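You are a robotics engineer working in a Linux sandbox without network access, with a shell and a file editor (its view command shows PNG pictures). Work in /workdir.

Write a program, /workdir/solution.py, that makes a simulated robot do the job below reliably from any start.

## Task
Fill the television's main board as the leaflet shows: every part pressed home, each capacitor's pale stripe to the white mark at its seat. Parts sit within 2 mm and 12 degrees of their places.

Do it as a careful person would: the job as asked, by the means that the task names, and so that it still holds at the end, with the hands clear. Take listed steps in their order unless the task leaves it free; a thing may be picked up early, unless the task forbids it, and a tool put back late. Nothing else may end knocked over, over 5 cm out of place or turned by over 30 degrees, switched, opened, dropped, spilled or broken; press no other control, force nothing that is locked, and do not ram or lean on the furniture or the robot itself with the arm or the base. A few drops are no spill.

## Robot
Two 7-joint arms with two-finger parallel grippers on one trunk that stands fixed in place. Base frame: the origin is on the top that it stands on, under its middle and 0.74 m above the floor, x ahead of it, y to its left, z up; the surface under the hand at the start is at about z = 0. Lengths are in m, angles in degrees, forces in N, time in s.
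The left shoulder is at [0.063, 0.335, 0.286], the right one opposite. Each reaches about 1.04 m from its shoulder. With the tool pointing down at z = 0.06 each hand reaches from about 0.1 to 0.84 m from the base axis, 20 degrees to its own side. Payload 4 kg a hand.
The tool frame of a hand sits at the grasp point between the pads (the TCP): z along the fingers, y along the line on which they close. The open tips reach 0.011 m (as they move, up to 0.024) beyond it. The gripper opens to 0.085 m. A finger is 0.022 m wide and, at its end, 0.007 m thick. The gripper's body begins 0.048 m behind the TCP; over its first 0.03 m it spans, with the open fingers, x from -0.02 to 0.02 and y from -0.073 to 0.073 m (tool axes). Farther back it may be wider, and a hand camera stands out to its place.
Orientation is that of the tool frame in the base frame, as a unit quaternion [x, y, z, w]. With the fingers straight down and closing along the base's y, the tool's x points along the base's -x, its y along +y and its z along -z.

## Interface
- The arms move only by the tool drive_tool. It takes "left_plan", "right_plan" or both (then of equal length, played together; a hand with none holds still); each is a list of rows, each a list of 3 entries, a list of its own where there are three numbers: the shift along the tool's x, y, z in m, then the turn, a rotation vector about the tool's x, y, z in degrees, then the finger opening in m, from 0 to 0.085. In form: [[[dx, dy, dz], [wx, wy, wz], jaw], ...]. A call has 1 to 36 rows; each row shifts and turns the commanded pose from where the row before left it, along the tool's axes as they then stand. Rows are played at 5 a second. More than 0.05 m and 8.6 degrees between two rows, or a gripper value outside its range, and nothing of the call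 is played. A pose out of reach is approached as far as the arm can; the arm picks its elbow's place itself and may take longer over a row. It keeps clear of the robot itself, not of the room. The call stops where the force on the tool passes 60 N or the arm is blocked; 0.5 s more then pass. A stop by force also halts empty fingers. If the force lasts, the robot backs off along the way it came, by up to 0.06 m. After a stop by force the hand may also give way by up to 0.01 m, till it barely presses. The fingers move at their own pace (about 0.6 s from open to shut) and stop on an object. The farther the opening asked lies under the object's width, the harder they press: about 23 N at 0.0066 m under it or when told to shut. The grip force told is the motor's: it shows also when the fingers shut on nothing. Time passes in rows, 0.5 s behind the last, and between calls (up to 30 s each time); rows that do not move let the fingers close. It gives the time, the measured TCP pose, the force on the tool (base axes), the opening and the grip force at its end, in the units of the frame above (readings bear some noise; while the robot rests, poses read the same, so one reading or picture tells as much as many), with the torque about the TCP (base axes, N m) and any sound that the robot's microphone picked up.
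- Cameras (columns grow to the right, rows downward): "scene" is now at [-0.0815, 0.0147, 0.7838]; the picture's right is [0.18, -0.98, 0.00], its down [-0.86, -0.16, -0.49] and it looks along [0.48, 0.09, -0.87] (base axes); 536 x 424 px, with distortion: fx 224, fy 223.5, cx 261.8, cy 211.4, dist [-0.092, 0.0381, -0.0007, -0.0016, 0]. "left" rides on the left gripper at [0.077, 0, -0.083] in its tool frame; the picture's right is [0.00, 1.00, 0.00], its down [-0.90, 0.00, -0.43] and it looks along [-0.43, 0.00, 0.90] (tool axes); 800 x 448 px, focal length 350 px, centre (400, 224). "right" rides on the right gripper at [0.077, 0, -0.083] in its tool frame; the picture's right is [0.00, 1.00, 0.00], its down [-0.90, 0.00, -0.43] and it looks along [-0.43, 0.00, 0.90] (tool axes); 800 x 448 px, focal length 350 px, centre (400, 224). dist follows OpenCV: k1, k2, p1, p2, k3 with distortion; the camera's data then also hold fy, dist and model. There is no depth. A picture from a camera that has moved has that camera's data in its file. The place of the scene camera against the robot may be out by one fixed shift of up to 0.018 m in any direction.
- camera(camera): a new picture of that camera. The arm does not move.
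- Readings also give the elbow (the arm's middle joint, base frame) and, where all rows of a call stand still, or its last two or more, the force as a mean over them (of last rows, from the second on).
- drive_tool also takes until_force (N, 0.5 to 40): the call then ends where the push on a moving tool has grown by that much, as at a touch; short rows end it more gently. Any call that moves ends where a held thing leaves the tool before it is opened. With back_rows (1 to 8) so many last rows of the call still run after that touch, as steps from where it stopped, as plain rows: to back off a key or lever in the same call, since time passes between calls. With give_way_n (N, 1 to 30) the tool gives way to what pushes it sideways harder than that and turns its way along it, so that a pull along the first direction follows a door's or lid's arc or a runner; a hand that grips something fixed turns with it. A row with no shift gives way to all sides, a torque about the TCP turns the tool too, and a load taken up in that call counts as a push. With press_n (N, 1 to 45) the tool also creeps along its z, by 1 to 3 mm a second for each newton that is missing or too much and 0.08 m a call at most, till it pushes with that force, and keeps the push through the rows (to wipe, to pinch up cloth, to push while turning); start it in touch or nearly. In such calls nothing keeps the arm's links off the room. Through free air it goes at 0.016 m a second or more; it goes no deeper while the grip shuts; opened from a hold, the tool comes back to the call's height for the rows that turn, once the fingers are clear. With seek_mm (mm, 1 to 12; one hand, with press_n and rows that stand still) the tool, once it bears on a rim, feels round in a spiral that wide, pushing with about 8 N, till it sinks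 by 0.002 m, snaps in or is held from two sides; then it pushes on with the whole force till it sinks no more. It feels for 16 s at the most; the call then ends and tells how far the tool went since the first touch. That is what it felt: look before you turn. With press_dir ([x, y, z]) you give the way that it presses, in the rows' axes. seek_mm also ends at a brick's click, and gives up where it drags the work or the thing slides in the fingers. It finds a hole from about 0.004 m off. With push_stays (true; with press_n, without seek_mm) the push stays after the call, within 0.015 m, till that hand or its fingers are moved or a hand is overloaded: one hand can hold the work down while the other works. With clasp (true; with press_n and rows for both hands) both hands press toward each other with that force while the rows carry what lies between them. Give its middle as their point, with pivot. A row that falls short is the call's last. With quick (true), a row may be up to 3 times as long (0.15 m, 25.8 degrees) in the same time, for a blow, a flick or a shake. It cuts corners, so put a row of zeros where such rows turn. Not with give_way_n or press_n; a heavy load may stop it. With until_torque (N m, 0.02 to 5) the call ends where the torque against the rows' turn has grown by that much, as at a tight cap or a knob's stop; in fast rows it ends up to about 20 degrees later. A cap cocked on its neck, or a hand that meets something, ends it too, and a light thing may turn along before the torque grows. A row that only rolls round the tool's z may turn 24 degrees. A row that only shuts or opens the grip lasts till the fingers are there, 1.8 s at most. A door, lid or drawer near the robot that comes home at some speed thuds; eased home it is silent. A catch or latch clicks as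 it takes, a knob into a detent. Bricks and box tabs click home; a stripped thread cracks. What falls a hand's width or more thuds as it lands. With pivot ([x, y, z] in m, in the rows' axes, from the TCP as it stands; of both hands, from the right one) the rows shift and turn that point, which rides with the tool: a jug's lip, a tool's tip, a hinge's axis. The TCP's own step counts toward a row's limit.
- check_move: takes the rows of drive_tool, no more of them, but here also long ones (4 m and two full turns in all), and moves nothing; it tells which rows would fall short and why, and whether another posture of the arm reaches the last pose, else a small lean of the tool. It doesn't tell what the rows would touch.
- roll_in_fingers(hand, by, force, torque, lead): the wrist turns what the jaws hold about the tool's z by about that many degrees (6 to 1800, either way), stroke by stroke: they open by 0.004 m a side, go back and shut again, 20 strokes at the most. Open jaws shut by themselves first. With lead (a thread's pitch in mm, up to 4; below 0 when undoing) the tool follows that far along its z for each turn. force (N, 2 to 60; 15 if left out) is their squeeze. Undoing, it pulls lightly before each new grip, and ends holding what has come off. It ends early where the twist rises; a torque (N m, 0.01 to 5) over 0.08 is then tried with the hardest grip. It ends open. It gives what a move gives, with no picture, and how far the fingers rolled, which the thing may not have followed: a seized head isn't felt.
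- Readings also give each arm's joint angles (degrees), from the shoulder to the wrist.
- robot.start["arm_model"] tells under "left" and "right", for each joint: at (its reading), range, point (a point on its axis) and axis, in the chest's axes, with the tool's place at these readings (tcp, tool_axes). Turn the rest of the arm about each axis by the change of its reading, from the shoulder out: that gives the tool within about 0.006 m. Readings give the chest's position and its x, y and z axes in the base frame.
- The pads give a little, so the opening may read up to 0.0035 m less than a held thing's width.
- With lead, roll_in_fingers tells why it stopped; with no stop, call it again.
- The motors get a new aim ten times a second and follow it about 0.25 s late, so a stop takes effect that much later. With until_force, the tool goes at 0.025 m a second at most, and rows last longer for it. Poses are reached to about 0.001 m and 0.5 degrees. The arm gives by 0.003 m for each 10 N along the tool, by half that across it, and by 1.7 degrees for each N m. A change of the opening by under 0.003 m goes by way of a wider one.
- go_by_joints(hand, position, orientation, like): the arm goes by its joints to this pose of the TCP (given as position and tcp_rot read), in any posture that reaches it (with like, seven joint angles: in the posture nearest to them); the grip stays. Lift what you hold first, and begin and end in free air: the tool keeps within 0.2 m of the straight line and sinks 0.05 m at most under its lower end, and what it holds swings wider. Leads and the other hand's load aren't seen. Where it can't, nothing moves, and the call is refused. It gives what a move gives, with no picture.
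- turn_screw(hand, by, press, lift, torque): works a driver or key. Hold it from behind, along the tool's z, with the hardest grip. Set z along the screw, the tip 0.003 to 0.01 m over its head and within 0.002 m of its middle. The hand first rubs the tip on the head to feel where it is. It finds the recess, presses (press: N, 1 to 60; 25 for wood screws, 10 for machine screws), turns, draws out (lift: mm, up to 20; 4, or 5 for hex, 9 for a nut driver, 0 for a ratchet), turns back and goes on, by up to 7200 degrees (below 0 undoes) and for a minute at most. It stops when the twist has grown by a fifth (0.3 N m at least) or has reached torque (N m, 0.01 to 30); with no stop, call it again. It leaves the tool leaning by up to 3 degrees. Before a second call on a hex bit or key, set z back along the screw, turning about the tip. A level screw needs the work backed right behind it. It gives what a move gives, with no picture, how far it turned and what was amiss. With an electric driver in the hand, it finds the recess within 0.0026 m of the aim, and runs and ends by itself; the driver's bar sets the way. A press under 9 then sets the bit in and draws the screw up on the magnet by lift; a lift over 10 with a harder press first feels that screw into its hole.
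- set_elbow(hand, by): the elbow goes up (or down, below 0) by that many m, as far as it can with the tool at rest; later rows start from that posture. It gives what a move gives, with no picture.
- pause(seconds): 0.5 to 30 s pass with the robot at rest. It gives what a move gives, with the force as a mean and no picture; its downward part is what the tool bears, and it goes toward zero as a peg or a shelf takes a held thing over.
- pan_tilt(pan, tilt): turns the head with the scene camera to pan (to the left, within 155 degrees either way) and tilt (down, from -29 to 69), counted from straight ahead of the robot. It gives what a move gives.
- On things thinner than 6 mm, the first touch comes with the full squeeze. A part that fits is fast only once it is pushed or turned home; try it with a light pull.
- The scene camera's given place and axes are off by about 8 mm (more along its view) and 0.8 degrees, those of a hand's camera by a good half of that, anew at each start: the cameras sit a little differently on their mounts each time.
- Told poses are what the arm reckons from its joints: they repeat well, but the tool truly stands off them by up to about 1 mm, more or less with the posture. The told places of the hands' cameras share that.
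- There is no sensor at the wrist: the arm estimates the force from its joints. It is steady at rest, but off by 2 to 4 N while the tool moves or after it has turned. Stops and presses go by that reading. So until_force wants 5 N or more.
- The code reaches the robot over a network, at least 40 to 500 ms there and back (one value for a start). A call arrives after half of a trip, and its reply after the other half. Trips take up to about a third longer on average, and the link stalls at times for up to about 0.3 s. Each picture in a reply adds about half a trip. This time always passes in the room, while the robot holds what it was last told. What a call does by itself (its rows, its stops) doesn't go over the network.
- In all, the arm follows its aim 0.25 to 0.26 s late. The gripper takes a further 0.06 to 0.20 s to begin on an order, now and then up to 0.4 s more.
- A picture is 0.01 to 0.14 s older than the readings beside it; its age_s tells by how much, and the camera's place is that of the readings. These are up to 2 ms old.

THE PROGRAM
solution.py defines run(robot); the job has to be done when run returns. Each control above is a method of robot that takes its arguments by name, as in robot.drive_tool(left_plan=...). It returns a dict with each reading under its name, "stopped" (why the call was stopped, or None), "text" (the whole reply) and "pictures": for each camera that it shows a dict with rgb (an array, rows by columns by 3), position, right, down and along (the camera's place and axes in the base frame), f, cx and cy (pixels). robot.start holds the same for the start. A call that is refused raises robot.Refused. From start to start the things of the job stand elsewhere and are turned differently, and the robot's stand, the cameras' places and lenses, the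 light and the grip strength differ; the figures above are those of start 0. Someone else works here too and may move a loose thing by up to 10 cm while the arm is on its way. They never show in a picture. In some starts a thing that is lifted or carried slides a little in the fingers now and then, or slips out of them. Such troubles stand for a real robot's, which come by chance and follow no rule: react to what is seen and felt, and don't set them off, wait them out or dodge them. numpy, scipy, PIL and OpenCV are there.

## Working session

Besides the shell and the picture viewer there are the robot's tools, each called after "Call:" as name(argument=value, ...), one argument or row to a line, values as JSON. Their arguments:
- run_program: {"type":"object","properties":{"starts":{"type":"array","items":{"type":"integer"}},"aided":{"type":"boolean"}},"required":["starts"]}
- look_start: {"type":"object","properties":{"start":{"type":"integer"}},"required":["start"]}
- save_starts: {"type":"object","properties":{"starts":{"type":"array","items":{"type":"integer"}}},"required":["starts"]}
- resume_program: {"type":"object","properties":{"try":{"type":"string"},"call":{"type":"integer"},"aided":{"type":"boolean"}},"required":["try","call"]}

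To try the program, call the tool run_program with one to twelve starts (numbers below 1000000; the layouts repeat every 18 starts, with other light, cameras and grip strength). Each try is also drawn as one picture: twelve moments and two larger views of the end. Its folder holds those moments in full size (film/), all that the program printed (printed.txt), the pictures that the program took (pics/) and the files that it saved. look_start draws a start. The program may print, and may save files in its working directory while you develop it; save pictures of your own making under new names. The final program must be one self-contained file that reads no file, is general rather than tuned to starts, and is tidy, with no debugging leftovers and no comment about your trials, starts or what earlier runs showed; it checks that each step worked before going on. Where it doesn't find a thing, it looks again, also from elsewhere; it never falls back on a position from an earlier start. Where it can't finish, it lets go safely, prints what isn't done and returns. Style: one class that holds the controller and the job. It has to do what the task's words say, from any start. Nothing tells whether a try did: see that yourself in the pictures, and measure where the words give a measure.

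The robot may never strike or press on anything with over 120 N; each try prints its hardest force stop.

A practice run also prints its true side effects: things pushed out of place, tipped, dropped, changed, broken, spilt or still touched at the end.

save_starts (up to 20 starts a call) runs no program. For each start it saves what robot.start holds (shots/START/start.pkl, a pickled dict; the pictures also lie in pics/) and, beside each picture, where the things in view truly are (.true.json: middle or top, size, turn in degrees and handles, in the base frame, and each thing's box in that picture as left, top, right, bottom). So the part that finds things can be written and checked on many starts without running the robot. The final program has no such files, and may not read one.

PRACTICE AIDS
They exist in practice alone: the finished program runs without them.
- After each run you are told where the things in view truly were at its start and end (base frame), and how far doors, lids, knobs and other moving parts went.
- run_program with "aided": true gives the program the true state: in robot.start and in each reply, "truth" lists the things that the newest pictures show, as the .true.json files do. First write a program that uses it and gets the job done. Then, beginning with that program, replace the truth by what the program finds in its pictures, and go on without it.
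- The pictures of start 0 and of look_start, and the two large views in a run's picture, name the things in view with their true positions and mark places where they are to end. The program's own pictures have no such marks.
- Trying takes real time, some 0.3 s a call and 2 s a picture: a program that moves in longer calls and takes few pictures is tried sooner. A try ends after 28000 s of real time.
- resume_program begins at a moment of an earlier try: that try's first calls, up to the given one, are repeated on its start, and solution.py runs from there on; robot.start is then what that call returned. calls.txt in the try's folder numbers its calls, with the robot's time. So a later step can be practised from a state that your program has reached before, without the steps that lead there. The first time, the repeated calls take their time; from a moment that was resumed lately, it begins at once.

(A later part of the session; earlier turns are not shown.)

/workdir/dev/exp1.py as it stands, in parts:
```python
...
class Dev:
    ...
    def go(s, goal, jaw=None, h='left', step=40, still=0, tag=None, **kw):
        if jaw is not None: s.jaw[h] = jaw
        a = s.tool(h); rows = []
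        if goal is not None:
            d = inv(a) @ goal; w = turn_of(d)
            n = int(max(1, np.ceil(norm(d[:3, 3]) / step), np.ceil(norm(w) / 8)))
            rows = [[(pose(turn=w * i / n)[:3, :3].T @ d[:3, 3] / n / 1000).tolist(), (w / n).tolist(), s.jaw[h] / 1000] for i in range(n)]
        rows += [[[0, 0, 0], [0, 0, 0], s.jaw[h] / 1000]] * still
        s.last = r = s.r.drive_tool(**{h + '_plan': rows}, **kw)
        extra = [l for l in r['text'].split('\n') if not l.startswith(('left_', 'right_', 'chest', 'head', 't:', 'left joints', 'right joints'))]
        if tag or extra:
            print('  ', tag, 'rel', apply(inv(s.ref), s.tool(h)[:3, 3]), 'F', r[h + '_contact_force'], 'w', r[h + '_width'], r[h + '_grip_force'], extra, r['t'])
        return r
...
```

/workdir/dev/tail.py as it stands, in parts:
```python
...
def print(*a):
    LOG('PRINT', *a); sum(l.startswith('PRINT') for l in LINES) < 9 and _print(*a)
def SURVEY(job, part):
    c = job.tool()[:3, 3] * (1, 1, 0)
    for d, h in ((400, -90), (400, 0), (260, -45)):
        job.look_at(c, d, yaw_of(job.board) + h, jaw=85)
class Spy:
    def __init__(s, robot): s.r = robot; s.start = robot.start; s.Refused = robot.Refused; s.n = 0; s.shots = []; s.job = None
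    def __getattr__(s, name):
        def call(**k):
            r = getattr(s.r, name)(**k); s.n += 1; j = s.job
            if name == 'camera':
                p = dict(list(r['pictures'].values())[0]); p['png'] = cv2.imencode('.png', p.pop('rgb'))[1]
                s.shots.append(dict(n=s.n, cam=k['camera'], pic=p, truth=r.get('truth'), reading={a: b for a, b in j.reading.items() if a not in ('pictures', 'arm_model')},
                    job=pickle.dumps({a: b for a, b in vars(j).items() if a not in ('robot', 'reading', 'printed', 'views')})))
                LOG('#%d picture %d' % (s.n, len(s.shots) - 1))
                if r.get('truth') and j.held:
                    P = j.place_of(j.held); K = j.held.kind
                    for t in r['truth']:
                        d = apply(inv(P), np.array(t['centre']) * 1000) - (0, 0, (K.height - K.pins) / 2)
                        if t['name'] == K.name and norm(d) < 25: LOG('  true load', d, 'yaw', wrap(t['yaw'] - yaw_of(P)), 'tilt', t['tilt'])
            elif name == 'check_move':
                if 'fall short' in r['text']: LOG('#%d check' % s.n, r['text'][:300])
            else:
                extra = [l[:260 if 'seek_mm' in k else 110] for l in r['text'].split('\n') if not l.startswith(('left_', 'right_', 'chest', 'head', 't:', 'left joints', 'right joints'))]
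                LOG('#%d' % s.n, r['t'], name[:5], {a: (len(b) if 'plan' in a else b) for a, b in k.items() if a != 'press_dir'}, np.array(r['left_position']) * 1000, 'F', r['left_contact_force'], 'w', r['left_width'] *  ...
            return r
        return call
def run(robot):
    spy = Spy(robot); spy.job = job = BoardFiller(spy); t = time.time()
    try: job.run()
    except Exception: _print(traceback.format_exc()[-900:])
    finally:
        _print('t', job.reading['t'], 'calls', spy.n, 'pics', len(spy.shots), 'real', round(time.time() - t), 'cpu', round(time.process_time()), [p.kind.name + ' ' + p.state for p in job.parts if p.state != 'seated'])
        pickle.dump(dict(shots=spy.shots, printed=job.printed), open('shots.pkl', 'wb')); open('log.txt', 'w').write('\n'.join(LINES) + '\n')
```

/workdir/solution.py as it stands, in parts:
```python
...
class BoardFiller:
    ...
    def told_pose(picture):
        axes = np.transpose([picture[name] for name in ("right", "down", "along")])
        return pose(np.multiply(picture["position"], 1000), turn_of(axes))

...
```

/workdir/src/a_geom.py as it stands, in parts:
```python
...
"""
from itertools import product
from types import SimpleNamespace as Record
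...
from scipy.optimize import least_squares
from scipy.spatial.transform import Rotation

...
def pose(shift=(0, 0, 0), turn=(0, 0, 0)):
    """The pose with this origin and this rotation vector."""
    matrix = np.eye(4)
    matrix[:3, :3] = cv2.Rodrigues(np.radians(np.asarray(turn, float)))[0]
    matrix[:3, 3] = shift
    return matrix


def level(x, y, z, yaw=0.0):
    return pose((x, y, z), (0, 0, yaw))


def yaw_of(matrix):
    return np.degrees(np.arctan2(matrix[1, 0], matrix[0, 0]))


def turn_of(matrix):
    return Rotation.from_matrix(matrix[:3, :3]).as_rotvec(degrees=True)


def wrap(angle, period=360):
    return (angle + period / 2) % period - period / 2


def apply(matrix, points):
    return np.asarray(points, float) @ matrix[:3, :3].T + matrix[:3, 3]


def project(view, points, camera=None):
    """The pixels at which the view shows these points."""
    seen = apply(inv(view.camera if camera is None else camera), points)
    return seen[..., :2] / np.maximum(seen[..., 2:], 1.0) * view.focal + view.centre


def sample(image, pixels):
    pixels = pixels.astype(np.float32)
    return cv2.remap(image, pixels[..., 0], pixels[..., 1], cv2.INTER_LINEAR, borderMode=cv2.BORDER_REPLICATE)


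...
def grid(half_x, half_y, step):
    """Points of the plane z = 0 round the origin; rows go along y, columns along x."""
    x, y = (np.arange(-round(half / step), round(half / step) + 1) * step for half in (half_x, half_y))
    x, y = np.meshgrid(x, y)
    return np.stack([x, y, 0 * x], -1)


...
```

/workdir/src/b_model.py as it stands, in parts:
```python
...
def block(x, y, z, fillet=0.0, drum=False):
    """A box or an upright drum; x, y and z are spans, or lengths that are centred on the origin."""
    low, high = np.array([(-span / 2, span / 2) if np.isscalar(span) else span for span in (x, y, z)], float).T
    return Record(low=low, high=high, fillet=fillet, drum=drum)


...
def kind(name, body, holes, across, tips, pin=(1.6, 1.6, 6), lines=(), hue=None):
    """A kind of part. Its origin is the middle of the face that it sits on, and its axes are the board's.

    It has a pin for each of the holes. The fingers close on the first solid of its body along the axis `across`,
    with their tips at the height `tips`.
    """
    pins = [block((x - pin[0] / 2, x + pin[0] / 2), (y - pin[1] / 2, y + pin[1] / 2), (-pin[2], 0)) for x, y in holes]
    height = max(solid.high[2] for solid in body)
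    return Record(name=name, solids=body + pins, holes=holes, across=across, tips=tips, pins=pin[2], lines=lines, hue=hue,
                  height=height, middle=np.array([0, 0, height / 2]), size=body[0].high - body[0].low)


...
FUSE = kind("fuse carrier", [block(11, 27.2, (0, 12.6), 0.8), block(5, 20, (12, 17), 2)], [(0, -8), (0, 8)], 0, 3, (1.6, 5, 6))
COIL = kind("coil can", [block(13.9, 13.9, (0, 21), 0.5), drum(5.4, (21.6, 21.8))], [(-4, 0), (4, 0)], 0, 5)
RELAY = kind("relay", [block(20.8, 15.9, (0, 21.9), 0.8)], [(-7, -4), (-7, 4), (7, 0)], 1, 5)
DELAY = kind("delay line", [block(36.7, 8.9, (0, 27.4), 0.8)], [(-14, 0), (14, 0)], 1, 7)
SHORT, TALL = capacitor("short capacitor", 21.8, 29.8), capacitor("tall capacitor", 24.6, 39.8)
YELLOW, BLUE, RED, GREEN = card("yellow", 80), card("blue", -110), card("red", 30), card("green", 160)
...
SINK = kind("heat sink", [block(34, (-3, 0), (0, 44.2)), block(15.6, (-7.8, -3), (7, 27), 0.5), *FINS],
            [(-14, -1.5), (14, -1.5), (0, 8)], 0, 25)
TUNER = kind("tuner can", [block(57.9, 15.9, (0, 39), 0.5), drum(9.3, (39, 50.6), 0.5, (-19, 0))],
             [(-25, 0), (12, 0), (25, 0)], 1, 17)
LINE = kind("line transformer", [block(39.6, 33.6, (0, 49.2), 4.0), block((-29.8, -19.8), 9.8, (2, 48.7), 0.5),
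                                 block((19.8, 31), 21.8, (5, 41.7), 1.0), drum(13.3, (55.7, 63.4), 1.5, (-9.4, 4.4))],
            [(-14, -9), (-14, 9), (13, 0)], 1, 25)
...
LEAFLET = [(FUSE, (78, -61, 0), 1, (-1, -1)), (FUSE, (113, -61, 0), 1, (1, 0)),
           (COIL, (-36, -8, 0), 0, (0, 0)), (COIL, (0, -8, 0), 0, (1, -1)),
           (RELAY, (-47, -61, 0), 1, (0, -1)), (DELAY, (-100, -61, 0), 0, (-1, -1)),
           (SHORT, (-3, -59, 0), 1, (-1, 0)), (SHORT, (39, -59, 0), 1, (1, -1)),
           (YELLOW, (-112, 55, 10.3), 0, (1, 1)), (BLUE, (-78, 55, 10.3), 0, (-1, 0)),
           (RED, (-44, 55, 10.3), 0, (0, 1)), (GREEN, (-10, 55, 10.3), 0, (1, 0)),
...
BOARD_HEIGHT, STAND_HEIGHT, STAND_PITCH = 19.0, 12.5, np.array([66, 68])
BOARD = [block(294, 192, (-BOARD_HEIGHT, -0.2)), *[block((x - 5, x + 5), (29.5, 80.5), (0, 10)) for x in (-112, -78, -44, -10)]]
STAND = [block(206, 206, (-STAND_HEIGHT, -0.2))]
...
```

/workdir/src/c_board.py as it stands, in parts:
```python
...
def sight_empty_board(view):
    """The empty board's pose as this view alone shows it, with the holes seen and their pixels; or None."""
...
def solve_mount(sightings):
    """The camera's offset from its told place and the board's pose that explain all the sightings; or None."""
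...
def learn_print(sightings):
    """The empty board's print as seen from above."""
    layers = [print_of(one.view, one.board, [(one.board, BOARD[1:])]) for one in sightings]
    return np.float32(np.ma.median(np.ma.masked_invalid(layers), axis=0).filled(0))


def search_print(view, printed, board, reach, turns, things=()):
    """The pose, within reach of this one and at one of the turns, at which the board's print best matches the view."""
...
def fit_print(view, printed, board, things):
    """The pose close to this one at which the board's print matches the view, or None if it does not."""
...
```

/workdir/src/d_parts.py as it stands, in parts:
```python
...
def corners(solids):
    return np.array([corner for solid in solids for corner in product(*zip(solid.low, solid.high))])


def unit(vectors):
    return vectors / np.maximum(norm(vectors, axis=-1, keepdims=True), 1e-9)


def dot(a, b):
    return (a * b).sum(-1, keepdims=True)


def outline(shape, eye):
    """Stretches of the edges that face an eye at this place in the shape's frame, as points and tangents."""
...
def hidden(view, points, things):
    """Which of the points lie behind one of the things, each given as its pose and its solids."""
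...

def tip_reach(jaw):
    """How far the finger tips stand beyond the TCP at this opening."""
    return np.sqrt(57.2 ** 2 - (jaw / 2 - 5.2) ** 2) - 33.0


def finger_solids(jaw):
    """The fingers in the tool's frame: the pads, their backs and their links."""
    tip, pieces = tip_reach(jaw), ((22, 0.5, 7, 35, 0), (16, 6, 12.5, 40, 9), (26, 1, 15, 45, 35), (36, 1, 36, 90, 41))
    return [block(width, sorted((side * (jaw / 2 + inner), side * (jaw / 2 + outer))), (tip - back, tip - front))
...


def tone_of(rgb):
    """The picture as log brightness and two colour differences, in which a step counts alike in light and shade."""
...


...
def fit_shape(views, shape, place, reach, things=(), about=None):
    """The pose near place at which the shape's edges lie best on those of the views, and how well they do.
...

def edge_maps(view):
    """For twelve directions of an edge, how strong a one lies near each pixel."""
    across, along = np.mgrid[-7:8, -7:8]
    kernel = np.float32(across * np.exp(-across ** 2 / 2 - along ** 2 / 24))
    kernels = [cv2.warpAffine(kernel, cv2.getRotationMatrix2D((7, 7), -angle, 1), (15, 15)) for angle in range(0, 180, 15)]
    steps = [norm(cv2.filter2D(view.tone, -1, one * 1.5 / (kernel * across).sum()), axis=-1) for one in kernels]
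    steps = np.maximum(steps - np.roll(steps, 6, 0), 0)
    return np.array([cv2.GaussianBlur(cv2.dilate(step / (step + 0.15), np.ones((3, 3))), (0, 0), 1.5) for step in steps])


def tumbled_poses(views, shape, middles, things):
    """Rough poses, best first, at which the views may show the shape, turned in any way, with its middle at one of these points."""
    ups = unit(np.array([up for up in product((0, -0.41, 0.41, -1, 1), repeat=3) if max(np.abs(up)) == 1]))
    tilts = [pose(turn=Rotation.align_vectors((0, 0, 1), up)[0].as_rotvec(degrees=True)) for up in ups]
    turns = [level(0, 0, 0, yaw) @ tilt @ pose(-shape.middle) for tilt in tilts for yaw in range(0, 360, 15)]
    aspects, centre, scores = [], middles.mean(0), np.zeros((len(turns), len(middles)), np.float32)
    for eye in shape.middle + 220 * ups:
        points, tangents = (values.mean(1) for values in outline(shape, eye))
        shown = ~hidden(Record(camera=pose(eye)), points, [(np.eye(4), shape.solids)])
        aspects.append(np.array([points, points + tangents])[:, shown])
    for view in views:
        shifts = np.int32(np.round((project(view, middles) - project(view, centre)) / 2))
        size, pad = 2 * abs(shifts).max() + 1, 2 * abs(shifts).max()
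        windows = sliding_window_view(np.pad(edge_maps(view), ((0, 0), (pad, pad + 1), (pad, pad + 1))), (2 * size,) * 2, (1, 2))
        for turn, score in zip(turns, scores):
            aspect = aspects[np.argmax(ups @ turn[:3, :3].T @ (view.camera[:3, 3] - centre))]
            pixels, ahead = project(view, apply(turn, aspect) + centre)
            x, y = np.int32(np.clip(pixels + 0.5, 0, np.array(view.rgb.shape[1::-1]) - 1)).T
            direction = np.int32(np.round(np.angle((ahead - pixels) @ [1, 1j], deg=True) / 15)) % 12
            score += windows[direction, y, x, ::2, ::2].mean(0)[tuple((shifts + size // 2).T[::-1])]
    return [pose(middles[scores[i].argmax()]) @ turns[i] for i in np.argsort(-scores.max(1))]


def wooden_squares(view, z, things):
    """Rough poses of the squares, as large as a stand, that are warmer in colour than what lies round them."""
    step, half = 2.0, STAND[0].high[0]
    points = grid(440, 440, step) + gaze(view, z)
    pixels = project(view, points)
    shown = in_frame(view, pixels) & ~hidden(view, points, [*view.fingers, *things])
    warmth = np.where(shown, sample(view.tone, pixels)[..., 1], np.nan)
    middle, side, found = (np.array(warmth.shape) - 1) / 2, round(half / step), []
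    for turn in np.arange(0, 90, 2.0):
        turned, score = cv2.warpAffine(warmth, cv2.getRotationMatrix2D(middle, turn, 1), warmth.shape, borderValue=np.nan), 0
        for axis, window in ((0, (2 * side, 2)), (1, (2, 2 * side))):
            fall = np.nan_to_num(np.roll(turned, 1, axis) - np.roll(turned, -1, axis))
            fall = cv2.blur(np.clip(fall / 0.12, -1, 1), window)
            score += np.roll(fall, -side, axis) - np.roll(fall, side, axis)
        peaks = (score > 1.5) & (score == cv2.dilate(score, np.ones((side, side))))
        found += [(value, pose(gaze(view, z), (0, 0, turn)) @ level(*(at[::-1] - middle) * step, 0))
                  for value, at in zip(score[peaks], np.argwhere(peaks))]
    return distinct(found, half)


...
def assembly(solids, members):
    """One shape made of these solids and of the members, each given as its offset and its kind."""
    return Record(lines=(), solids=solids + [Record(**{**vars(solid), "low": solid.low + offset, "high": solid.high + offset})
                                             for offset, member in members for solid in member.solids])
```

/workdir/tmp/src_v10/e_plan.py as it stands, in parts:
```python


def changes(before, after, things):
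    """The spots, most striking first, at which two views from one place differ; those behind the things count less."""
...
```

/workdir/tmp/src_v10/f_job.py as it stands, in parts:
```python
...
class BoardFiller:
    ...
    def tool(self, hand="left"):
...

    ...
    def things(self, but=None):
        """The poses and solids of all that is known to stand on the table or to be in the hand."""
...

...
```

View /workdir/tmp/a.png

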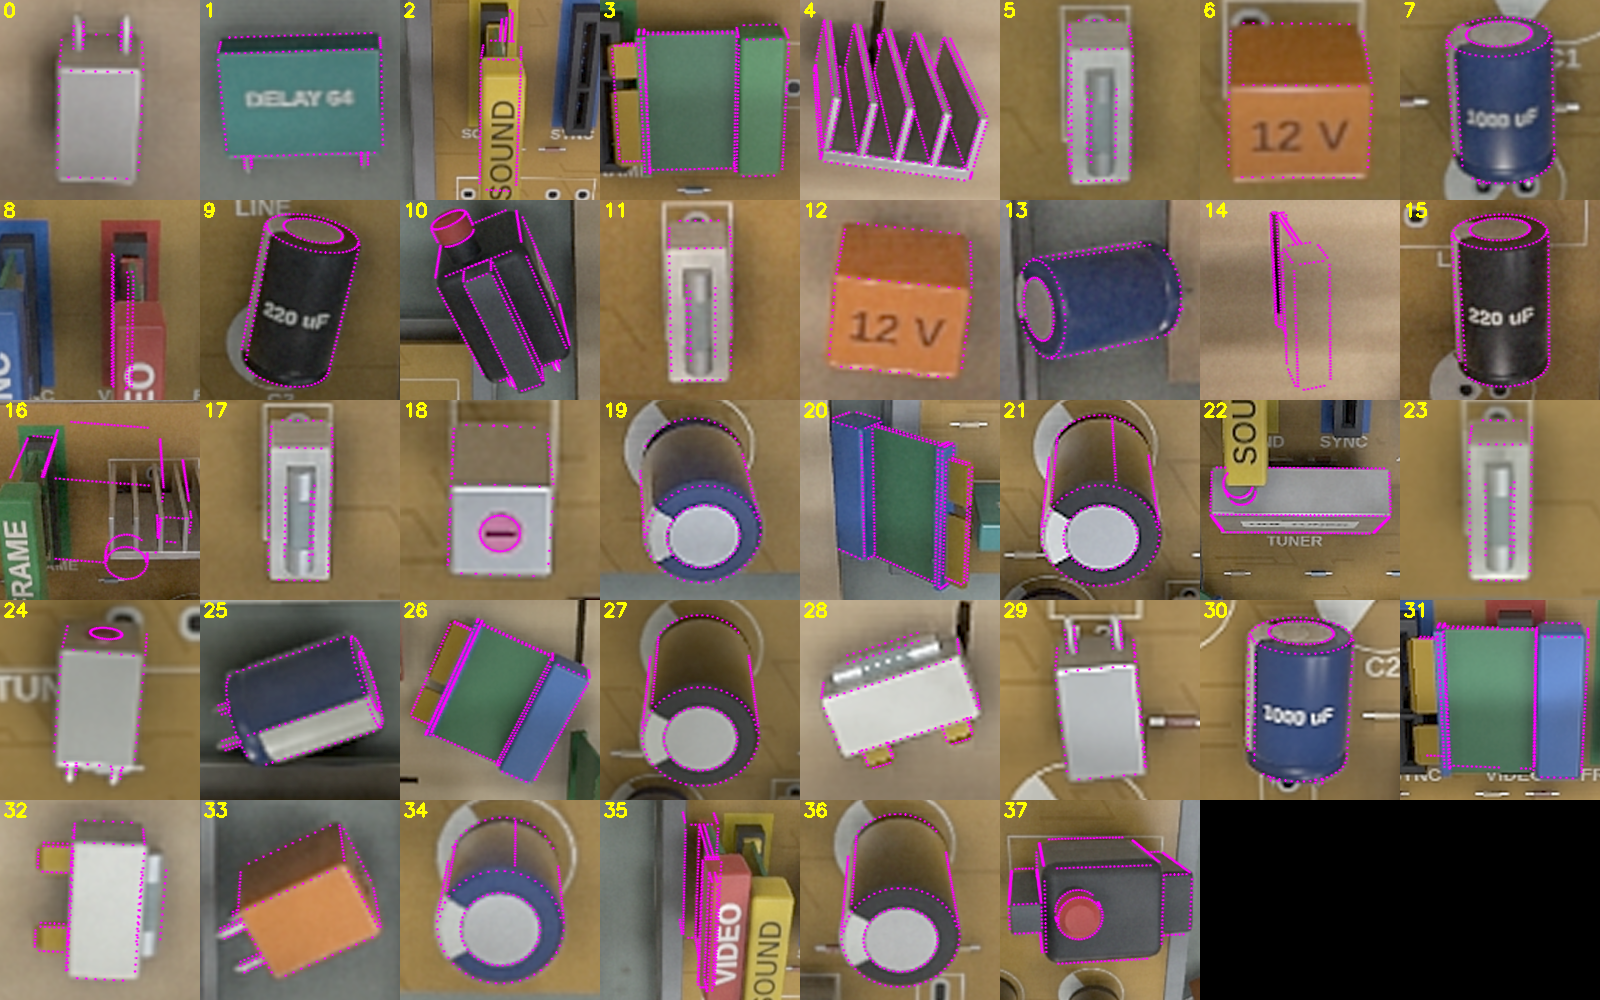

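```bash
cd /workdir && python3 - <<'E'
p='src/d_parts.py';s=open(p).read()
a=s.index('def tumbled_poses');b=s.index('def wooden_squares')
s=s[:a]+s[b:]
a=s.index('def edge_maps');b=s.index('def wooden_squares')
em=s[a:b];s=s[:a]+s[b:]
s=s.replace('''def tip_reach''','''def clearance(points, things):
    """How far each point is from the nearest of the things or from the table top; below zero inside."""
    least = points[..., 2]
    for place, solids in things:
        local = apply(inv(place), points)
        for solid in solids:
            offset, half = abs(local - (solid.low + solid.high) / 2), (solid.high - solid.low) / 2
            if solid.drum:
                offset[..., :2] = norm(offset[..., :2], axis=-1, keepdims=True) * [1, 0]
            least = np.minimum(least, norm(np.maximum(offset - half, 0), axis=-1) + np.minimum((offset - half).max(-1), 0))
    return least


def tip_reach''')
open(p,'w').write(s)
p='src/e_plan.py';s=open(p).read()
s='\n\n# ---------------------------------------------------------------- finding a part that fell\n'+s[1:]+'\n\n'+em+'''def tumbled_poses(views, shape, middles):
    """Rough poses, best first, at which the views may show the shape, turned in any way, with its middle at one of these points."""
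    ups = unit(np.array([up for up in product((0, -0.41, 0.41, -1, 1), repeat=3) if max(np.abs(up)) == 1]))
    tilts = [pose(turn=Rotation.align_vectors((0, 0, 1), up)[0].as_rotvec(degrees=True)) for up in ups]
    turns = [level(0, 0, 0, yaw) @ tilt @ pose(-shape.middle) for tilt in tilts for yaw in range(0, 360, 15)]
    aspects, centre, scores = [], middles.mean(0), np.zeros((len(turns), len(middles)), np.float32)
    for eye in shape.middle + 220 * ups:
        points, tangents = (values.mean(1) for values in outline(shape, eye))
        shown = ~hidden(Record(camera=pose(eye)), points, [(np.eye(4), shape.solids)])
        aspects.append(np.array([points, points + tangents])[:, shown])
    for view in views:
        shifts = np.int32(np.round((project(view, middles) - project(view, centre)) / 2))
        pad = 2 * abs(shifts).max()
        windows = sliding_window_view(np.pad(edge_maps(view), ((0, 0), (pad, pad), (pad, pad))), (2 * pad + 1,) * 2, (1, 2))
        for turn, score in zip(turns, scores):
            aspect = aspects[np.argmax(ups @ turn[:3, :3].T @ (view.camera[:3, 3] - centre))]
            pixels, ahead = project(view, apply(turn, aspect) + centre)
            x, y = np.int32(np.clip(pixels + 0.5, 0, np.array(view.rgb.shape[1::-1]) - 1)).T
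            direction = np.int32(np.round(np.angle((ahead - pixels) @ [1, 1j], deg=True) / 15)) % 12
            crowding = np.exp(-cdist(pixels, pixels) ** 2 / 50).sum(1)
            votes = np.average(windows[direction, y, x, ::2, ::2], 0, np.float32(1 / crowding))
            score += votes[tuple((shifts + pad // 2).T[::-1])]
    return [pose(middles[scores[i].argmax()]) @ turns[i] for i in np.argsort(-scores.max(1))]


def fit_tumbled(views, shape, middles, things):
    """The pose, turned in any way and clear of the things, at which the shape best fits the views, and how well it does."""
    rough = (place for place in tumbled_poses(views, shape, middles) if clearance(apply(place, corners(shape.body)), things).min() > -6)
    fits = [fit_shape(views, shape, place, (3, 3, 3, 12, 12, 12), things, place @ pose(shape.middle)) for place in islice(rough, 40)]
    fits = [fit for fit in fits if clearance(apply(fit[0], corners(shape.body)), things).min() > -2.5]
    return max(fits, key=lambda fit: fit[1], default=(None, 0))
'''
open(p,'w').write(s)
p='src/a_geom.py';s=open(p).read()
s=s.replace("import product","import islice, product").replace("from scipy.spatial.transform","from scipy.spatial.distance import cdist\nfrom scipy.spatial.transform")
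open(p,'w').write(s)
p='src/b_model.py';s=open(p).read()
s=s.replace("solids=body + pins, holes","body=body, solids=body + pins, holes")
open(p,'w').write(s)
E
cat > tmp/t45.py <<'E'
exec(open('/workdir/dev/data.py').read())
D=drops();ims=[];res={}
sel=[int(a) for a in sys.argv[2:]] or range(int(sys.argv[1]),len(D),2)
for i in sel:
    d=D[i]
    j=d.after.job;things=j.things();spot=d.spots[0];eye=d.after.camera[:3,3];r=10+d.kind.height/4
    mids=np.concatenate([(eye+(spot-eye)*(z-eye[2])/(spot[2]-eye[2])+grid(r,r,2)).reshape(-1,3) for z in range(4,72,3)])
    t=time.time();P,q=fit_tumbled(d.close,d.kind,mids,things);res[i]=P,q
    if P is None: print(i,'none');continue
    cc=corners(d.kind.solids);c=apply(P,(cc.min(0)+cc.max(0))/2)
    print(i,d.kind.name,'%.0fs q %.2f'%(time.time()-t,q),'tilt',round(np.degrees(np.arccos(P[2,2]))),*((d.true['tilt'],np.round(c-np.array(d.true['centre'])*1000)) if d.true else ()),flush=True)
pickle.dump(res,open(f'/workdir/tmp/res45_{sys.argv[1]}.pkl','wb'))
E
export OMP_NUM_THREADS=1 OPENBLAS_NUM_THREADS=1; (python3 tmp/t45.py 0 & python3 tmp/t45.py 1; wait) | sort -n | paste - - 
```

```text
0 coil can 8s q 0.59 tilt 92 90 [-1. -0. -1.]	1 delay line 9s q 0.66 tilt 91 90 [-1. -0. -1.]
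2 yellow signal card 14s q 0.68 tilt 5 5 [-1.  0. -1.]	3 green signal card 13s q 0.63 tilt 93 96 [-2. -1. -1.]
4 heat sink 26s q 0.59 tilt 0	5 fuse carrier 9s q 0.62 tilt 4 4 [-1. -0. -0.]
6 relay 8s q 0.67 tilt 1 2 [-2. -0. -1.]	7 short capacitor 9s q 0.70 tilt 91 90 [-2. -0. -1.]
8 red signal card 13s q 0.66 tilt 0 1 [-1. -1. -0.]	9 tall capacitor 10s q 0.69 tilt 90 90 [-1. -0. -2.]
10 line transformer 17s q 0.53 tilt 90	11 fuse carrier 8s q 0.63 tilt 2 1 [-0. -0. -1.]
12 relay 8s q 0.69 tilt 1 0 [-1. -1. -1.]	13 short capacitor 8s q 0.64 tilt 58 58 [-0.  0. -1.]
14 red signal card 14s q 0.35 tilt 12 180 [-31. 163.   4.]	15 tall capacitor 9s q 0.70 tilt 90 90 [ 1. -0. -2.]
16 line transformer 16s q 0.39 tilt 92	17 fuse carrier 8s q 0.68 tilt 2 1 [ 0. -0.  0.]
18 coil can 7s q 0.68 tilt 1 2 [0. 0. 0.]	19 short capacitor 9s q 0.69 tilt 2 2 [1. 0. 0.]
20 blue signal card 15s q 0.64 tilt 131 132 [ 0.  1. -2.]	21 tall capacitor 10s q 0.67 tilt 1 0 [ 1.  1. -0.]
22 tuner can 12s q 0.61 tilt 40 39 [ 1. -0. -0.]	23 fuse carrier 8s q 0.61 tilt 3 3 [ 0. -1.  0.]
24 coil can 7s q 0.67 tilt 90 90 [ 1. -1. -1.]	25 short capacitor 8s q 0.53 tilt 89 90 [-1. -1. -1.]
26 blue signal card 15s q 0.65 tilt 85 85 [-0. -1. -1.]	27 tall capacitor 10s q 0.64 tilt 1 0 [ 1. -0. -0.]
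28 fuse carrier 9s q 0.66 tilt 92 90 [-0. -0. -2.]	29 coil can 8s q 0.71 tilt 89 90 [-1.  1. -1.]
30 short capacitor 8s q 0.75 tilt 90 90 [ 0.  0. -1.]	31 blue signal card 13s q 0.69 tilt 86 90 [-0. -1. -2.]
32 fuse carrier 8s q 0.62 tilt 89 90 [ 1.  0. -1.]	33 relay 8s q 0.71 tilt 90 90 [ 0. -1. -0.]
34 short capacitor 8s q 0.65 tilt 3 3 [ 1.  0. -0.]	35 red signal card 14s q 0.68 tilt 5 5 [ 0. -1. -0.]
36 tall capacitor 9s q 0.62 tilt 1 0 [1. 0. 0.]	37 line transformer 19s q 0.56 tilt 15
```

```bash
cd /workdir && cat > tmp/t46.py <<'E'
exec(open('/workdir/dev/data.py').read())
import collections
R=collections.defaultdict(list);S=collections.defaultdict(list)
for run in ['010_start0','010_start3','010_start7','010_start11','011_start6','011_start13','011_start14','011_start15','011_start17']:
    V=load2(run)
    for a,b,c in zip(V,V[1:],V[2:]):
        if a.job.held is None and b.job.held and c.job.held:
            K=b.job.held.kind;k=[p is b.job.held for p in b.job.parts].index(True);hold=b.job.hold
            old=b.job.held.place;P,q=fit_shape([a],K,a.job.parts[k].place,(5,5,0,0,0,5),a.job.things(a.job.parts[k]))
            S[K.name].append(np.r_[(inv(old)@P)[:2,3],turn_of(inv(old)@P)[2],q])
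            row=[]
            for v in (b,c):
                place=v.tool@hold;about=place@level(0,0,-K.pins,np.degrees(np.arctan2(-hold[1,0],hold[1,1])))
                P,q=fit_shape([v],K,place,(5,1,6,0,6,14*K.body[0].drum),about=v.tool@pose((0,0,12)))
                d=inv(about)@P@inv(place)@about;row.append(np.r_[d[:3,3],turn_of(d)[1:],q])
            R[K.name].append(row)
for n,r in R.items():
    r=np.array(r);s=np.array(S[n]);print('%-10s'%n[:10],'stand',s.mean(0),s.std(0)[:3],s[:,3].min().round(2),'hand',np.median(r[:,1],0),r[:,1].std(0)[:5],'diff',(r[:,1]-r[:,0]).std(0)[:5])
E
python3 tmp/t46.py
```

```text
fuse carri stand [-0.    0.11 -0.06  0.6 ] [0.05 0.27 0.18] 0.53 hand [-0.54 -0.01 -0.64  1.43  0.    0.48] [0.99 0.16 0.72 1.24 0.  ] diff [1.26 0.22 1.4  1.73 0.  ]
coil can   stand [-0.    0.01 -0.21  0.6 ] [0.08 0.12 0.63] 0.56 hand [ 3.33  0.01 -2.06 -2.97 -0.    0.63] [0.73 0.13 0.77 1.5  0.  ] diff [0.59 0.04 0.72 1.28 0.  ]
relay      stand [ 0.09 -0.03  0.51  0.7 ] [0.07 0.04 0.56] 0.65 hand [ 0.63 -0.03 -1.37 -0.11  0.    0.64] [0.9  0.13 1.18 0.5  0.  ] diff [0.62 0.13 1.19 1.08 0.  ]
delay line stand [0.14 0.01 0.11 0.69] [0.07 0.02 0.14] 0.65 hand [ 0.19 -0.06 -0.18 -0.61  0.    0.64] [0.61 0.17 0.46 0.83 0.  ] diff [0.39 0.16 0.39 0.86 0.  ]
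short capa stand [-0.08  0.09 -0.19  0.61] [0.09 0.05 0.35] 0.56 hand [ 0.58  0.02 -1.35  1.43 -0.28  0.66] [0.32 0.12 0.43 0.33 0.53] diff [0.17 0.04 0.24 0.26 0.22]
yellow sig stand [ 0.    0.   -0.01  0.69] [0.03 0.09 0.1 ] 0.65 hand [-0.84 -0.01 -0.49  1.68 -0.    0.6 ] [0.46 0.2  0.54 0.21 0.  ] diff [0.44 0.09 0.55 0.5  0.  ]
blue signa stand [ 0.01 -0.02  0.01  0.73] [0.03 0.06 0.12] 0.7 hand [-0.6  -0.02 -0.52  1.71  0.    0.6 ] [1.06 0.21 0.83 0.73 0.  ] diff [0.84 0.08 0.5  0.98 0.  ]
red signal stand [ 0.02 -0.06  0.11  0.71] [0.04 0.1  0.03] 0.66 hand [-0.47 -0.16 -0.58  1.68  0.    0.6 ] [0.95 0.16 0.46 0.58 0.  ] diff [0.86 0.14 0.95 0.74 0.  ]
green sign stand [ 0.03 -0.06  0.05  0.68] [0.04 0.12 0.09] 0.63 hand [-0.25 -0.03 -0.71  1.5   0.    0.53] [0.53 0.13 0.34 0.34 0.  ] diff [0.54 0.07 0.58 0.28 0.  ]
tall capac stand [ 0.02 -0.   -0.94  0.6 ] [0.12 0.07 0.83] 0.55 hand [ 0.1   0.04 -1.18  1.23 -1.29  0.68] [0.26 0.08 0.27 0.16 0.77] diff [0.07 0.02 0.17 0.14 0.2 ]
heat sink  stand [0.01 0.06 0.2  0.66] [0.05 0.08 0.25] 0.6 hand [-0.19  0.   -0.48  0.61  0.    0.57] [0.12 0.08 0.24 0.12 0.  ] diff [0.11 0.05 0.12 0.16 0.  ]
tuner can  stand [0.   0.09 0.02 0.51] [0.04 0.09 0.18] 0.47 hand [ 0.65  0.01  0.06 -0.56 -0.    0.58] [0.68 0.1  1.89 0.41 0.  ] diff [0.54 0.06 1.88 0.33 0.  ]
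line trans stand [-0.02 -0.1  -0.14  0.63] [0.09 0.11 0.14] 0.57 hand [ 0.63 -0.1  -1.18  0.27 -0.    0.6 ] [0.37 0.07 0.31 0.32 0.  ] diff [0.17 0.06 0.19 0.19 0.  ]
```

```bash
cd /workdir && python3 dev/stats.py 011 | cut -c1-250; grep -c "left the tool" runs/011*/log.txt
```

```text
fuse carrier 8 easy 8 press [-0.11  0.47 -2.41] [0.22 0.32 2.56] loadz -2.74 2.54 q 0.47 0.43 true [-0.07 -0.16  1.    0.09]
coil can 10 easy 10 press [-0.4   0.51 -0.88] [0.28 0.45 1.9 ] loadz -0.22 0.59 q 0.65 0.61 true [-0.5  -0.1  -0.02  0.12]
      011_start30 2 [15.   -0.09  0.68  0.74] [25.   -0.15  0.65  0.64] load [0.17 0.62] true [ 0.34 -0.13  0.45  0.67  0.  ] [-1.28  0.84  0.06  0.45  0.  ]
relay 3 easy 3 press [-0.65  0.51  0.93] [0.32 0.31 1.52] loadz 0.56 1.38 q 0.64 0.62 true [0.51 0.13 0.02 0.31]
short capacitor 7 easy 7 press [ 0.16  0.33 -3.38] [0.44 0.21 2.71] loadz -0.14 0.45 q 0.64 0.62 true [ 0.07  0.28 -0.11 -0.54]
blue signal card 4 easy 4 press [-0.63  0.59 -0.3 ] [0.4  0.27 0.15] loadz -0.33 0.31 q 0.59 0.58 true [-1.13  0.32  0.52  0.22]
red signal card 4 easy 3 press [-0.43  0.73 -0.88] [0.03 0.31 0.24] loadz -0.29 0.69 q 0.61 0.57 true [-0.55 -0.36  0.1   0.19]
      011_start30 18 [15.   -0.24  1.07 10.61] [15.   -0.25  0.32  8.61] [15.    0.48  0.78  8.22] load [0.83 0.65] true [ 0.22  0.2   0.5  -0.2   1.  ] [-0.08 -0.4   0.36 -0.18  1.  ]
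tall capacitor 7 easy 7 press [ 0.2   0.34 -3.1 ] [0.44 0.27 2.58] loadz -0.17 0.18 q 0.67 0.64 true [-0.48  0.29 -0.42 -0.52]
tuner can 4 easy 4 press [-0.39  0.18 -0.41] [0.19 0.18 0.76] loadz -1.29 2.53 q 0.57 0.56 true [-1.07  0.39  0.03 -0.24]
      011_start14 2 [15.   -0.64  0.26  0.35] [25.   -0.52  0.21  0.15] load [-5.67  0.58] true [-1.05  0.95 -0.28 -0.56  1.  ] [-2.04  0.57 -5.03 -0.33  1.  ]
line transformer 2 easy 1 press [-0.64  0.47  0.72] [0. 0. 0.] loadz -0.15 0.19 q 0.60 0.58 true
      011_start17 3 [15.    1.03  0.12  6.47] [15.   -1.11  0.22  0.4 ] [25.   -1.16  0.37  0.1 ] load [-0.33  0.63] true
delay line 6 easy 6 press [-0.39  0.31  0.01] [0.29 0.16 0.39] loadz -0.30 0.46 q 0.66 0.65 true [-0.24 -0.02  0.35 -0.03]
yellow signal card 6 easy 6 press [-0.51  0.66  0.36] [0.21 0.38 1.57] loadz 0.30 1.54 q 0.61 0.58 true [ 0.09 -0.76  0.27 -0.23]
green signal card 4 easy 4 press [-0.17  0.26 -0.52] [0.23 0.33 0.43] loadz -0.53 0.41 q 0.54 0.50 true [-0.07 -0.24  0.67 -0.23]
heat sink 4 easy 4 press [-0.08  0.79 -0.91] [0.19 0.74 1.66] loadz -0.04 0.48 q 0.57 0.53 true
runs/011_start13/log.txt:0
runs/011_start14/log.txt:0
runs/011_start15/log.txt:0
runs/011_start17/log.txt:0
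runs/011_start28/log.txt:0
runs/011_start30/log.txt:0
runs/011_start6/log.txt:0
```

```bash
cd /workdir && python3 - <<'E'
p='src/d_parts.py';s=open(p).read()
s+='''

def top_of(view, shape, place):
    """The tones on the top face of a part."""
    points = grid(*shape.size[:2] / 2 - 1, 0.5).reshape(-1, 3)
    points = points[norm(points, axis=-1) <= (points.max() if shape.body[0].drum else np.inf)]
    return sample(view.tone, project(view, apply(place, [points + (0, 0, shape.body[0].high[2])])))[0]


def pale_side(views, shape, place):
    """How much paler the rim of a capacitor's top is toward its -x, where the stripe belongs, than toward its +x."""
    rim = [(shape.size[0] * 0.38 * side * np.cos(angle), shape.size[0] * 0.38 * np.sin(angle), shape.height)
           for side in (-1, 1) for angle in np.linspace(-0.4, 0.4, 7)]
    tones = [sample(view.tone, project(view, apply(place, rim)).reshape(2, -1, 2))[..., 0].mean(1) for view in views]
    return np.median(np.dot(tones, (1, -1)))
'''
open(p,'w').write(s)
p='src/e_plan.py';s=open(p).read()
s+='''

def right_way_round(views, shape, place, top, things):
    """Of the turns of an upright part about its own axis, the one at which it fits and its top looks as it did before."""
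    def merit(fit):
        seen = np.mean([top_of(view, shape, fit[0]) for view in views], 0)
        return fit[1] + 0.2 * unit((seen - seen.mean(0)).ravel()) @ unit((top - top.mean(0)).ravel())

    fits = [fit_shape(views, shape, place @ level(0, 0, 0, turn), (2, 2, 2, 4, 4, 8), things) for turn in range(0, 360, 15)]
    LOG("round", np.array([[merit(fit), fit[1]] for fit in fits[::6]]).T.ravel(), np.argmax([merit(fit) for fit in fits]) * 15)  #DEV
    return max(fits, key=merit)[0]


# ---------------------------------------------------------------- grips: poses of a tool in the frame of a part

DOWN = pose(turn=(0, 180, 0))
PAD_HALF_WIDTH = 11


def cloud(solids, step):
    """Points all through the solids, about this far apart."""
    points = []
    for solid in solids:
        half = (solid.high - solid.low) / 2
        inner = np.stack(np.meshgrid(*[np.linspace(-1, 1, int(2 * h / step) + 2) for h in half]), -1).reshape(-1, 3)
        if solid.drum:
            inner[:, :2] /= np.maximum(norm(inner[:, :2], axis=-1, keepdims=True), 1)
        points.append(solid.low + half + inner * half)
    return np.concatenate(points)


def hand_solids(jaw):
    """The fingers, the gripper's body and the camera in the tool's frame."""
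    return [*finger_solids(jaw), block(40, 136, (-75, -52)), block((-38, 95), 92, (-90, -70))]


def between_pads(points, x, tips, margin):
    """The points, given in a tool's axes, that lie between pads with their middle at x and their ends at tips."""
    return points[(abs(points[:, 0] - x) < PAD_HALF_WIDTH + margin) & (abs(points[:, 2] - tips + 17) < 17 + margin)]


def grip_at(axes, points, x, tips, upright=False):
    """The grip with these axes, centred on what lies between the pads; None unless they bear on two proper faces."""
    near, within = (between_pads(points, x, tips, margin)[:, 1] for margin in (1.5, -2.5))
    if not len(within) or np.ptp(within) < np.ptp(near) - 0.6:
        return None
    bearing = min((within < near.min() + 0.8).sum(), (within > near.max() - 0.8).sum())
    tool = axes @ pose((x, (near.min() + near.max()) / 2, tips - tip_reach(np.ptp(near))))
    foot = apply(tool, corners(finger_solids(np.ptp(near))[:2]))[:, 2].min()
    return Record(tool=tool, width=np.ptp(near), bearing=bearing, foot=foot, upright=upright)


def upright_grips(shape):
    """The grips with which a part can be pressed into its seat, best first."""
    for lean, rise in product((0, 12, -12, 22, -22), (0, 3.5, 7)):
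        axes = level(0, 0, shape.tips + rise + 8 + abs(lean) / 5, 90 * shape.across - 90) @ DOWN @ pose(turn=(0, lean, 0))
        if grip := grip_at(axes, apply(inv(axes), cloud(shape.body, 1.5)), 0, 8, upright=True):
            yield grip


def leaves_foot_free(grip, shape):
    """Whether the other hand has room to take the part by its foot."""
    return grip.foot > min(0.5 * shape.body[0].high[2], 14) and grip.tool[2, 2] < 0.1


def loose_grips(shape, place, home):
    """Grips from above for a part that lies anyhow, best first; the camera should point along home."""
    down, body, grips = -place[2, :3], cloud(shape.body, 1.5), []
    first = np.degrees(np.arctan2(down[1], down[0])) * shape.body[0].drum
    for yaw, lean in product(range(0, 360, 90), (0, 15, -15, 30, -30)):
        axes = level(*shape.middle, first + yaw) @ DOWN
        axes = axes @ pose(turn=(0, np.degrees(np.arctan2(down @ axes[:3, 0], down @ axes[:3, 2])) + lean, 0))
        points = apply(inv(axes), body)
        for x, short in product(np.linspace(-1, 1, 21) * (points[:, 0].max() + 6), (1.5, 4, 7, 11, 16, 22, 30)):
            if grip := grip_at(axes, points, x, points[:, 2].max() - short):
                grip.merit = (4 * leaves_foot_free(grip, shape) + np.tanh(grip.bearing / 40) - abs(x) / 100
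                              + 2 * down @ axes[:3, 2] + 0.3 * home @ (place @ axes)[:2, 0])
                grips.append(grip)
    return sorted(grips, key=lambda grip: -grip.merit)


def foot_grip(shape, grip):
    """The grip with which the other hand, coming along the line on which this grip closes, takes the part by its foot."""
    height = min(0.62 * grip.foot, 0.36 * shape.body[0].high[2], 9)
    axes = level(0, 0, height - PAD_HALF_WIDTH, np.degrees(np.arctan2(*-grip.tool[1::-1, 1]))) @ pose(turn=(0, 90, 0))
    return grip_at(axes, apply(inv(axes), cloud(shape.body, 1.5)), 0, 7) or foot_grip(shape, Record(tool=grip.tool, foot=height))
'''
open(p,'w').write(s)
E
cat > src/f_job.py <<'E'


# ---------------------------------------------------------------- the controller and the job

MOUNT = pose((77, 0, -82.2), (0, -25.5, 0)) @ pose(turn=(0, 0, 90))
SHOULDERS = {"left": (63, 335), "right": (63, -335)}
PARKED = level(290, -290, 440, 180) @ DOWN
READY, READY_POSTURE = level(520, 200, 380, 180) @ DOWN, [16, 23, 0, 64, 0, 93, -16]
HANDOVER = level(380, 220, 250, 155) @ DOWN
LOOKOUTS = [(350, 100), (450, 250), (250, -50), (250, 250), (500, 50), (600, 350)]


def raised(place, by):
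    return level(0, 0, by) @ place


def at_height(place, z):
    return raised(place, z - place[2, 3])


def drawn_back(tool, by):
    return tool @ pose((0, 0, -by))


def viewpoint(target, distance, heading, lean=0):
    """The pose of the tool at which its camera looks at the target from this distance."""
    return level(*target, heading) @ DOWN @ pose(turn=(0, lean, 0)) @ pose((0.43 * distance - 77, 0, 83 - 0.9 * distance))


def coordinates(tool):
    """A tool pose as its position, its heading, and the two parts of its swing away from straight down."""
    turn = tool @ DOWN
    heading = np.degrees(np.arctan2(turn[1, 0] - turn[0, 1], turn[0, 0] + turn[1, 1]))
    return np.r_[tool[:3, 3], heading, turn_of(turn @ level(0, 0, 0, -heading))[:2]]


def easy_heading(position, hand="left"):
    """The heading at which the wrist is in the middle of its range: with the camera toward the shoulder."""
    return np.angle(complex(*(SHOULDERS[hand] - position[:2])), deg=True)


class BoardFiller:
    """Looks, picks and presses with the left hand. The right one only helps to turn a fallen part upright.

    A step that does not work raises RuntimeError with what was seen or felt.
    """

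    def __init__(self, robot):
        self.robot, self.reading, self.setbacks = robot, robot.start, (RuntimeError, robot.Refused)
        self.reading_error, self.mount_error = {hand: np.zeros(3) for hand in SHOULDERS}, np.eye(4)
        self.aim = {hand: self.tool(hand) for hand in SHOULDERS}
        self.jaw = {hand: 85.0 for hand in SHOULDERS}
        self.board = self.printed = self.held = self.hold = self.grip = None
        self.stands, self.overviews, self.snapped, self.helping = {}, [], False, False
        self.parts = [Record(kind=shape, seat=pose(seat), stand=stand, cell=np.r_[STAND_PITCH * cell, 0], place=None, top=None,
                             state="in its stand") for shape, seat, stand, cell in LEAFLET]

    # ------------------------------------------------------------ moving

    def tool(self, hand="left"):
        turn = Rotation.from_quat(self.reading[hand + "_tcp_rot"]).as_rotvec(degrees=True)
        return pose(np.multiply(self.reading[hand + "_position"], 1000) - self.reading_error[hand], turn)

    def opening(self, hand="left"):
        return self.reading[hand + "_width"] * 1000

    def rows(self, goals, hand, pace, turn_pace, jaw):
        """Rows that lead through the goals, turning the way round that keeps the wrist within its range."""
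        before, rows = self.aim[hand], []
        wrist = self.reading[hand + "_joint angles"][6] * (1 if hand == "left" else -1)
        for goal in goals:
            start, end = coordinates(before), coordinates(goal)
            wrist += wrap(easy_heading(end, hand) - easy_heading(start, hand))
            turn = wrap(end[3] - start[3])
            if abs(turn) > 30:
                turn = wrist - wrap(wrist - turn)
            end[3], wrist = start[3] + turn, wrist - turn
            count = int(max(norm((end - start)[:3]) / pace, (abs(turn) + norm((end - start)[4:])) / turn_pace)) + 1
            for point in np.linspace(start, end, count + 1)[1:]:
                after = pose(point[:3], (*point[4:], 0)) @ level(0, 0, 0, point[3]) @ DOWN
                step, before = inv(before) @ after, after
                rows.append([(step[:3, 3] / 1000).tolist(), turn_of(step).tolist(), jaw / 1000])
        return rows

    def move(self, *goals, jaw=None, hand="left", pace=45.0, rest=0, **options):
        """Drives the tool through the goals, then rests for some rows. Tells whether it went all the way."""
        jaw = self.jaw[hand] = self.jaw[hand] if jaw is None else float(np.clip(jaw, 0, 85))
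        rows = self.rows(goals, hand, pace, 8.0, jaw) + [[[0, 0, 0], [0, 0, 0], jaw / 1000]] * rest
        for first in range(0, len(rows), 36):
            self.reading = self.robot.drive_tool(**{hand + "_plan": rows[first:first + 36]}, **options)
            self.snapped |= any(line.startswith("heard") and "snap" in line for line in self.reading["text"].splitlines())
            if self.reading["stopped"]:
                break
        # The arm settles a little beside its aim, so a small miss is only half believed.
        aim = goals[-1] if goals else self.aim[hand]
        miss = inv(aim) @ self.tool(hand)
        off = max(norm(miss[:3, 3]) / 1.5, norm(turn_of(miss)))
        self.aim[hand] = self.tool(hand) if self.reading["stopped"] or off > 1 else aim @ pose(miss[:3, 3] / 2, turn_of(miss) / 2)
        if self.held and self.opening() < self.grip.width - 4:
            self.held.place, self.held.state, self.held = self.place_of(self.held), "lost", None
            raise RuntimeError("it slipped out of the fingers")
        if "out of reach" in self.reading["text"] and off > 2:
            raise RuntimeError("the arm does not reach that far")
        return not self.reading["stopped"]

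    def feel(self, *goals, pace=5.0, force=8, hand="left"):
        """Goes slowly through the goals and stops at a touch."""
        return self.move(*goals, hand=hand, pace=pace, until_force=force)

    def in_reach(self, goals, jaw):
        return "fall short" not in self.robot.check_move(left_plan=self.rows(goals, "left", 200, 45, jaw))["text"]

    def safe_height(self):
        """The height of the TCP at which the fingers and their load pass over everything."""
        load = norm(apply(self.hold, corners(self.held.kind.solids)), axis=-1) if self.held else [0]
        tops = [apply(place, corners(solids))[:, 2].max() for place, solids in self.things(self.held)]
        return max(STAND_HEIGHT + LINE.height, *tops) + 12 + max(25, *load)

    def travel(self, goal, jaw=None):
        """Goes over everything to the goal, or to above it where it lies low."""
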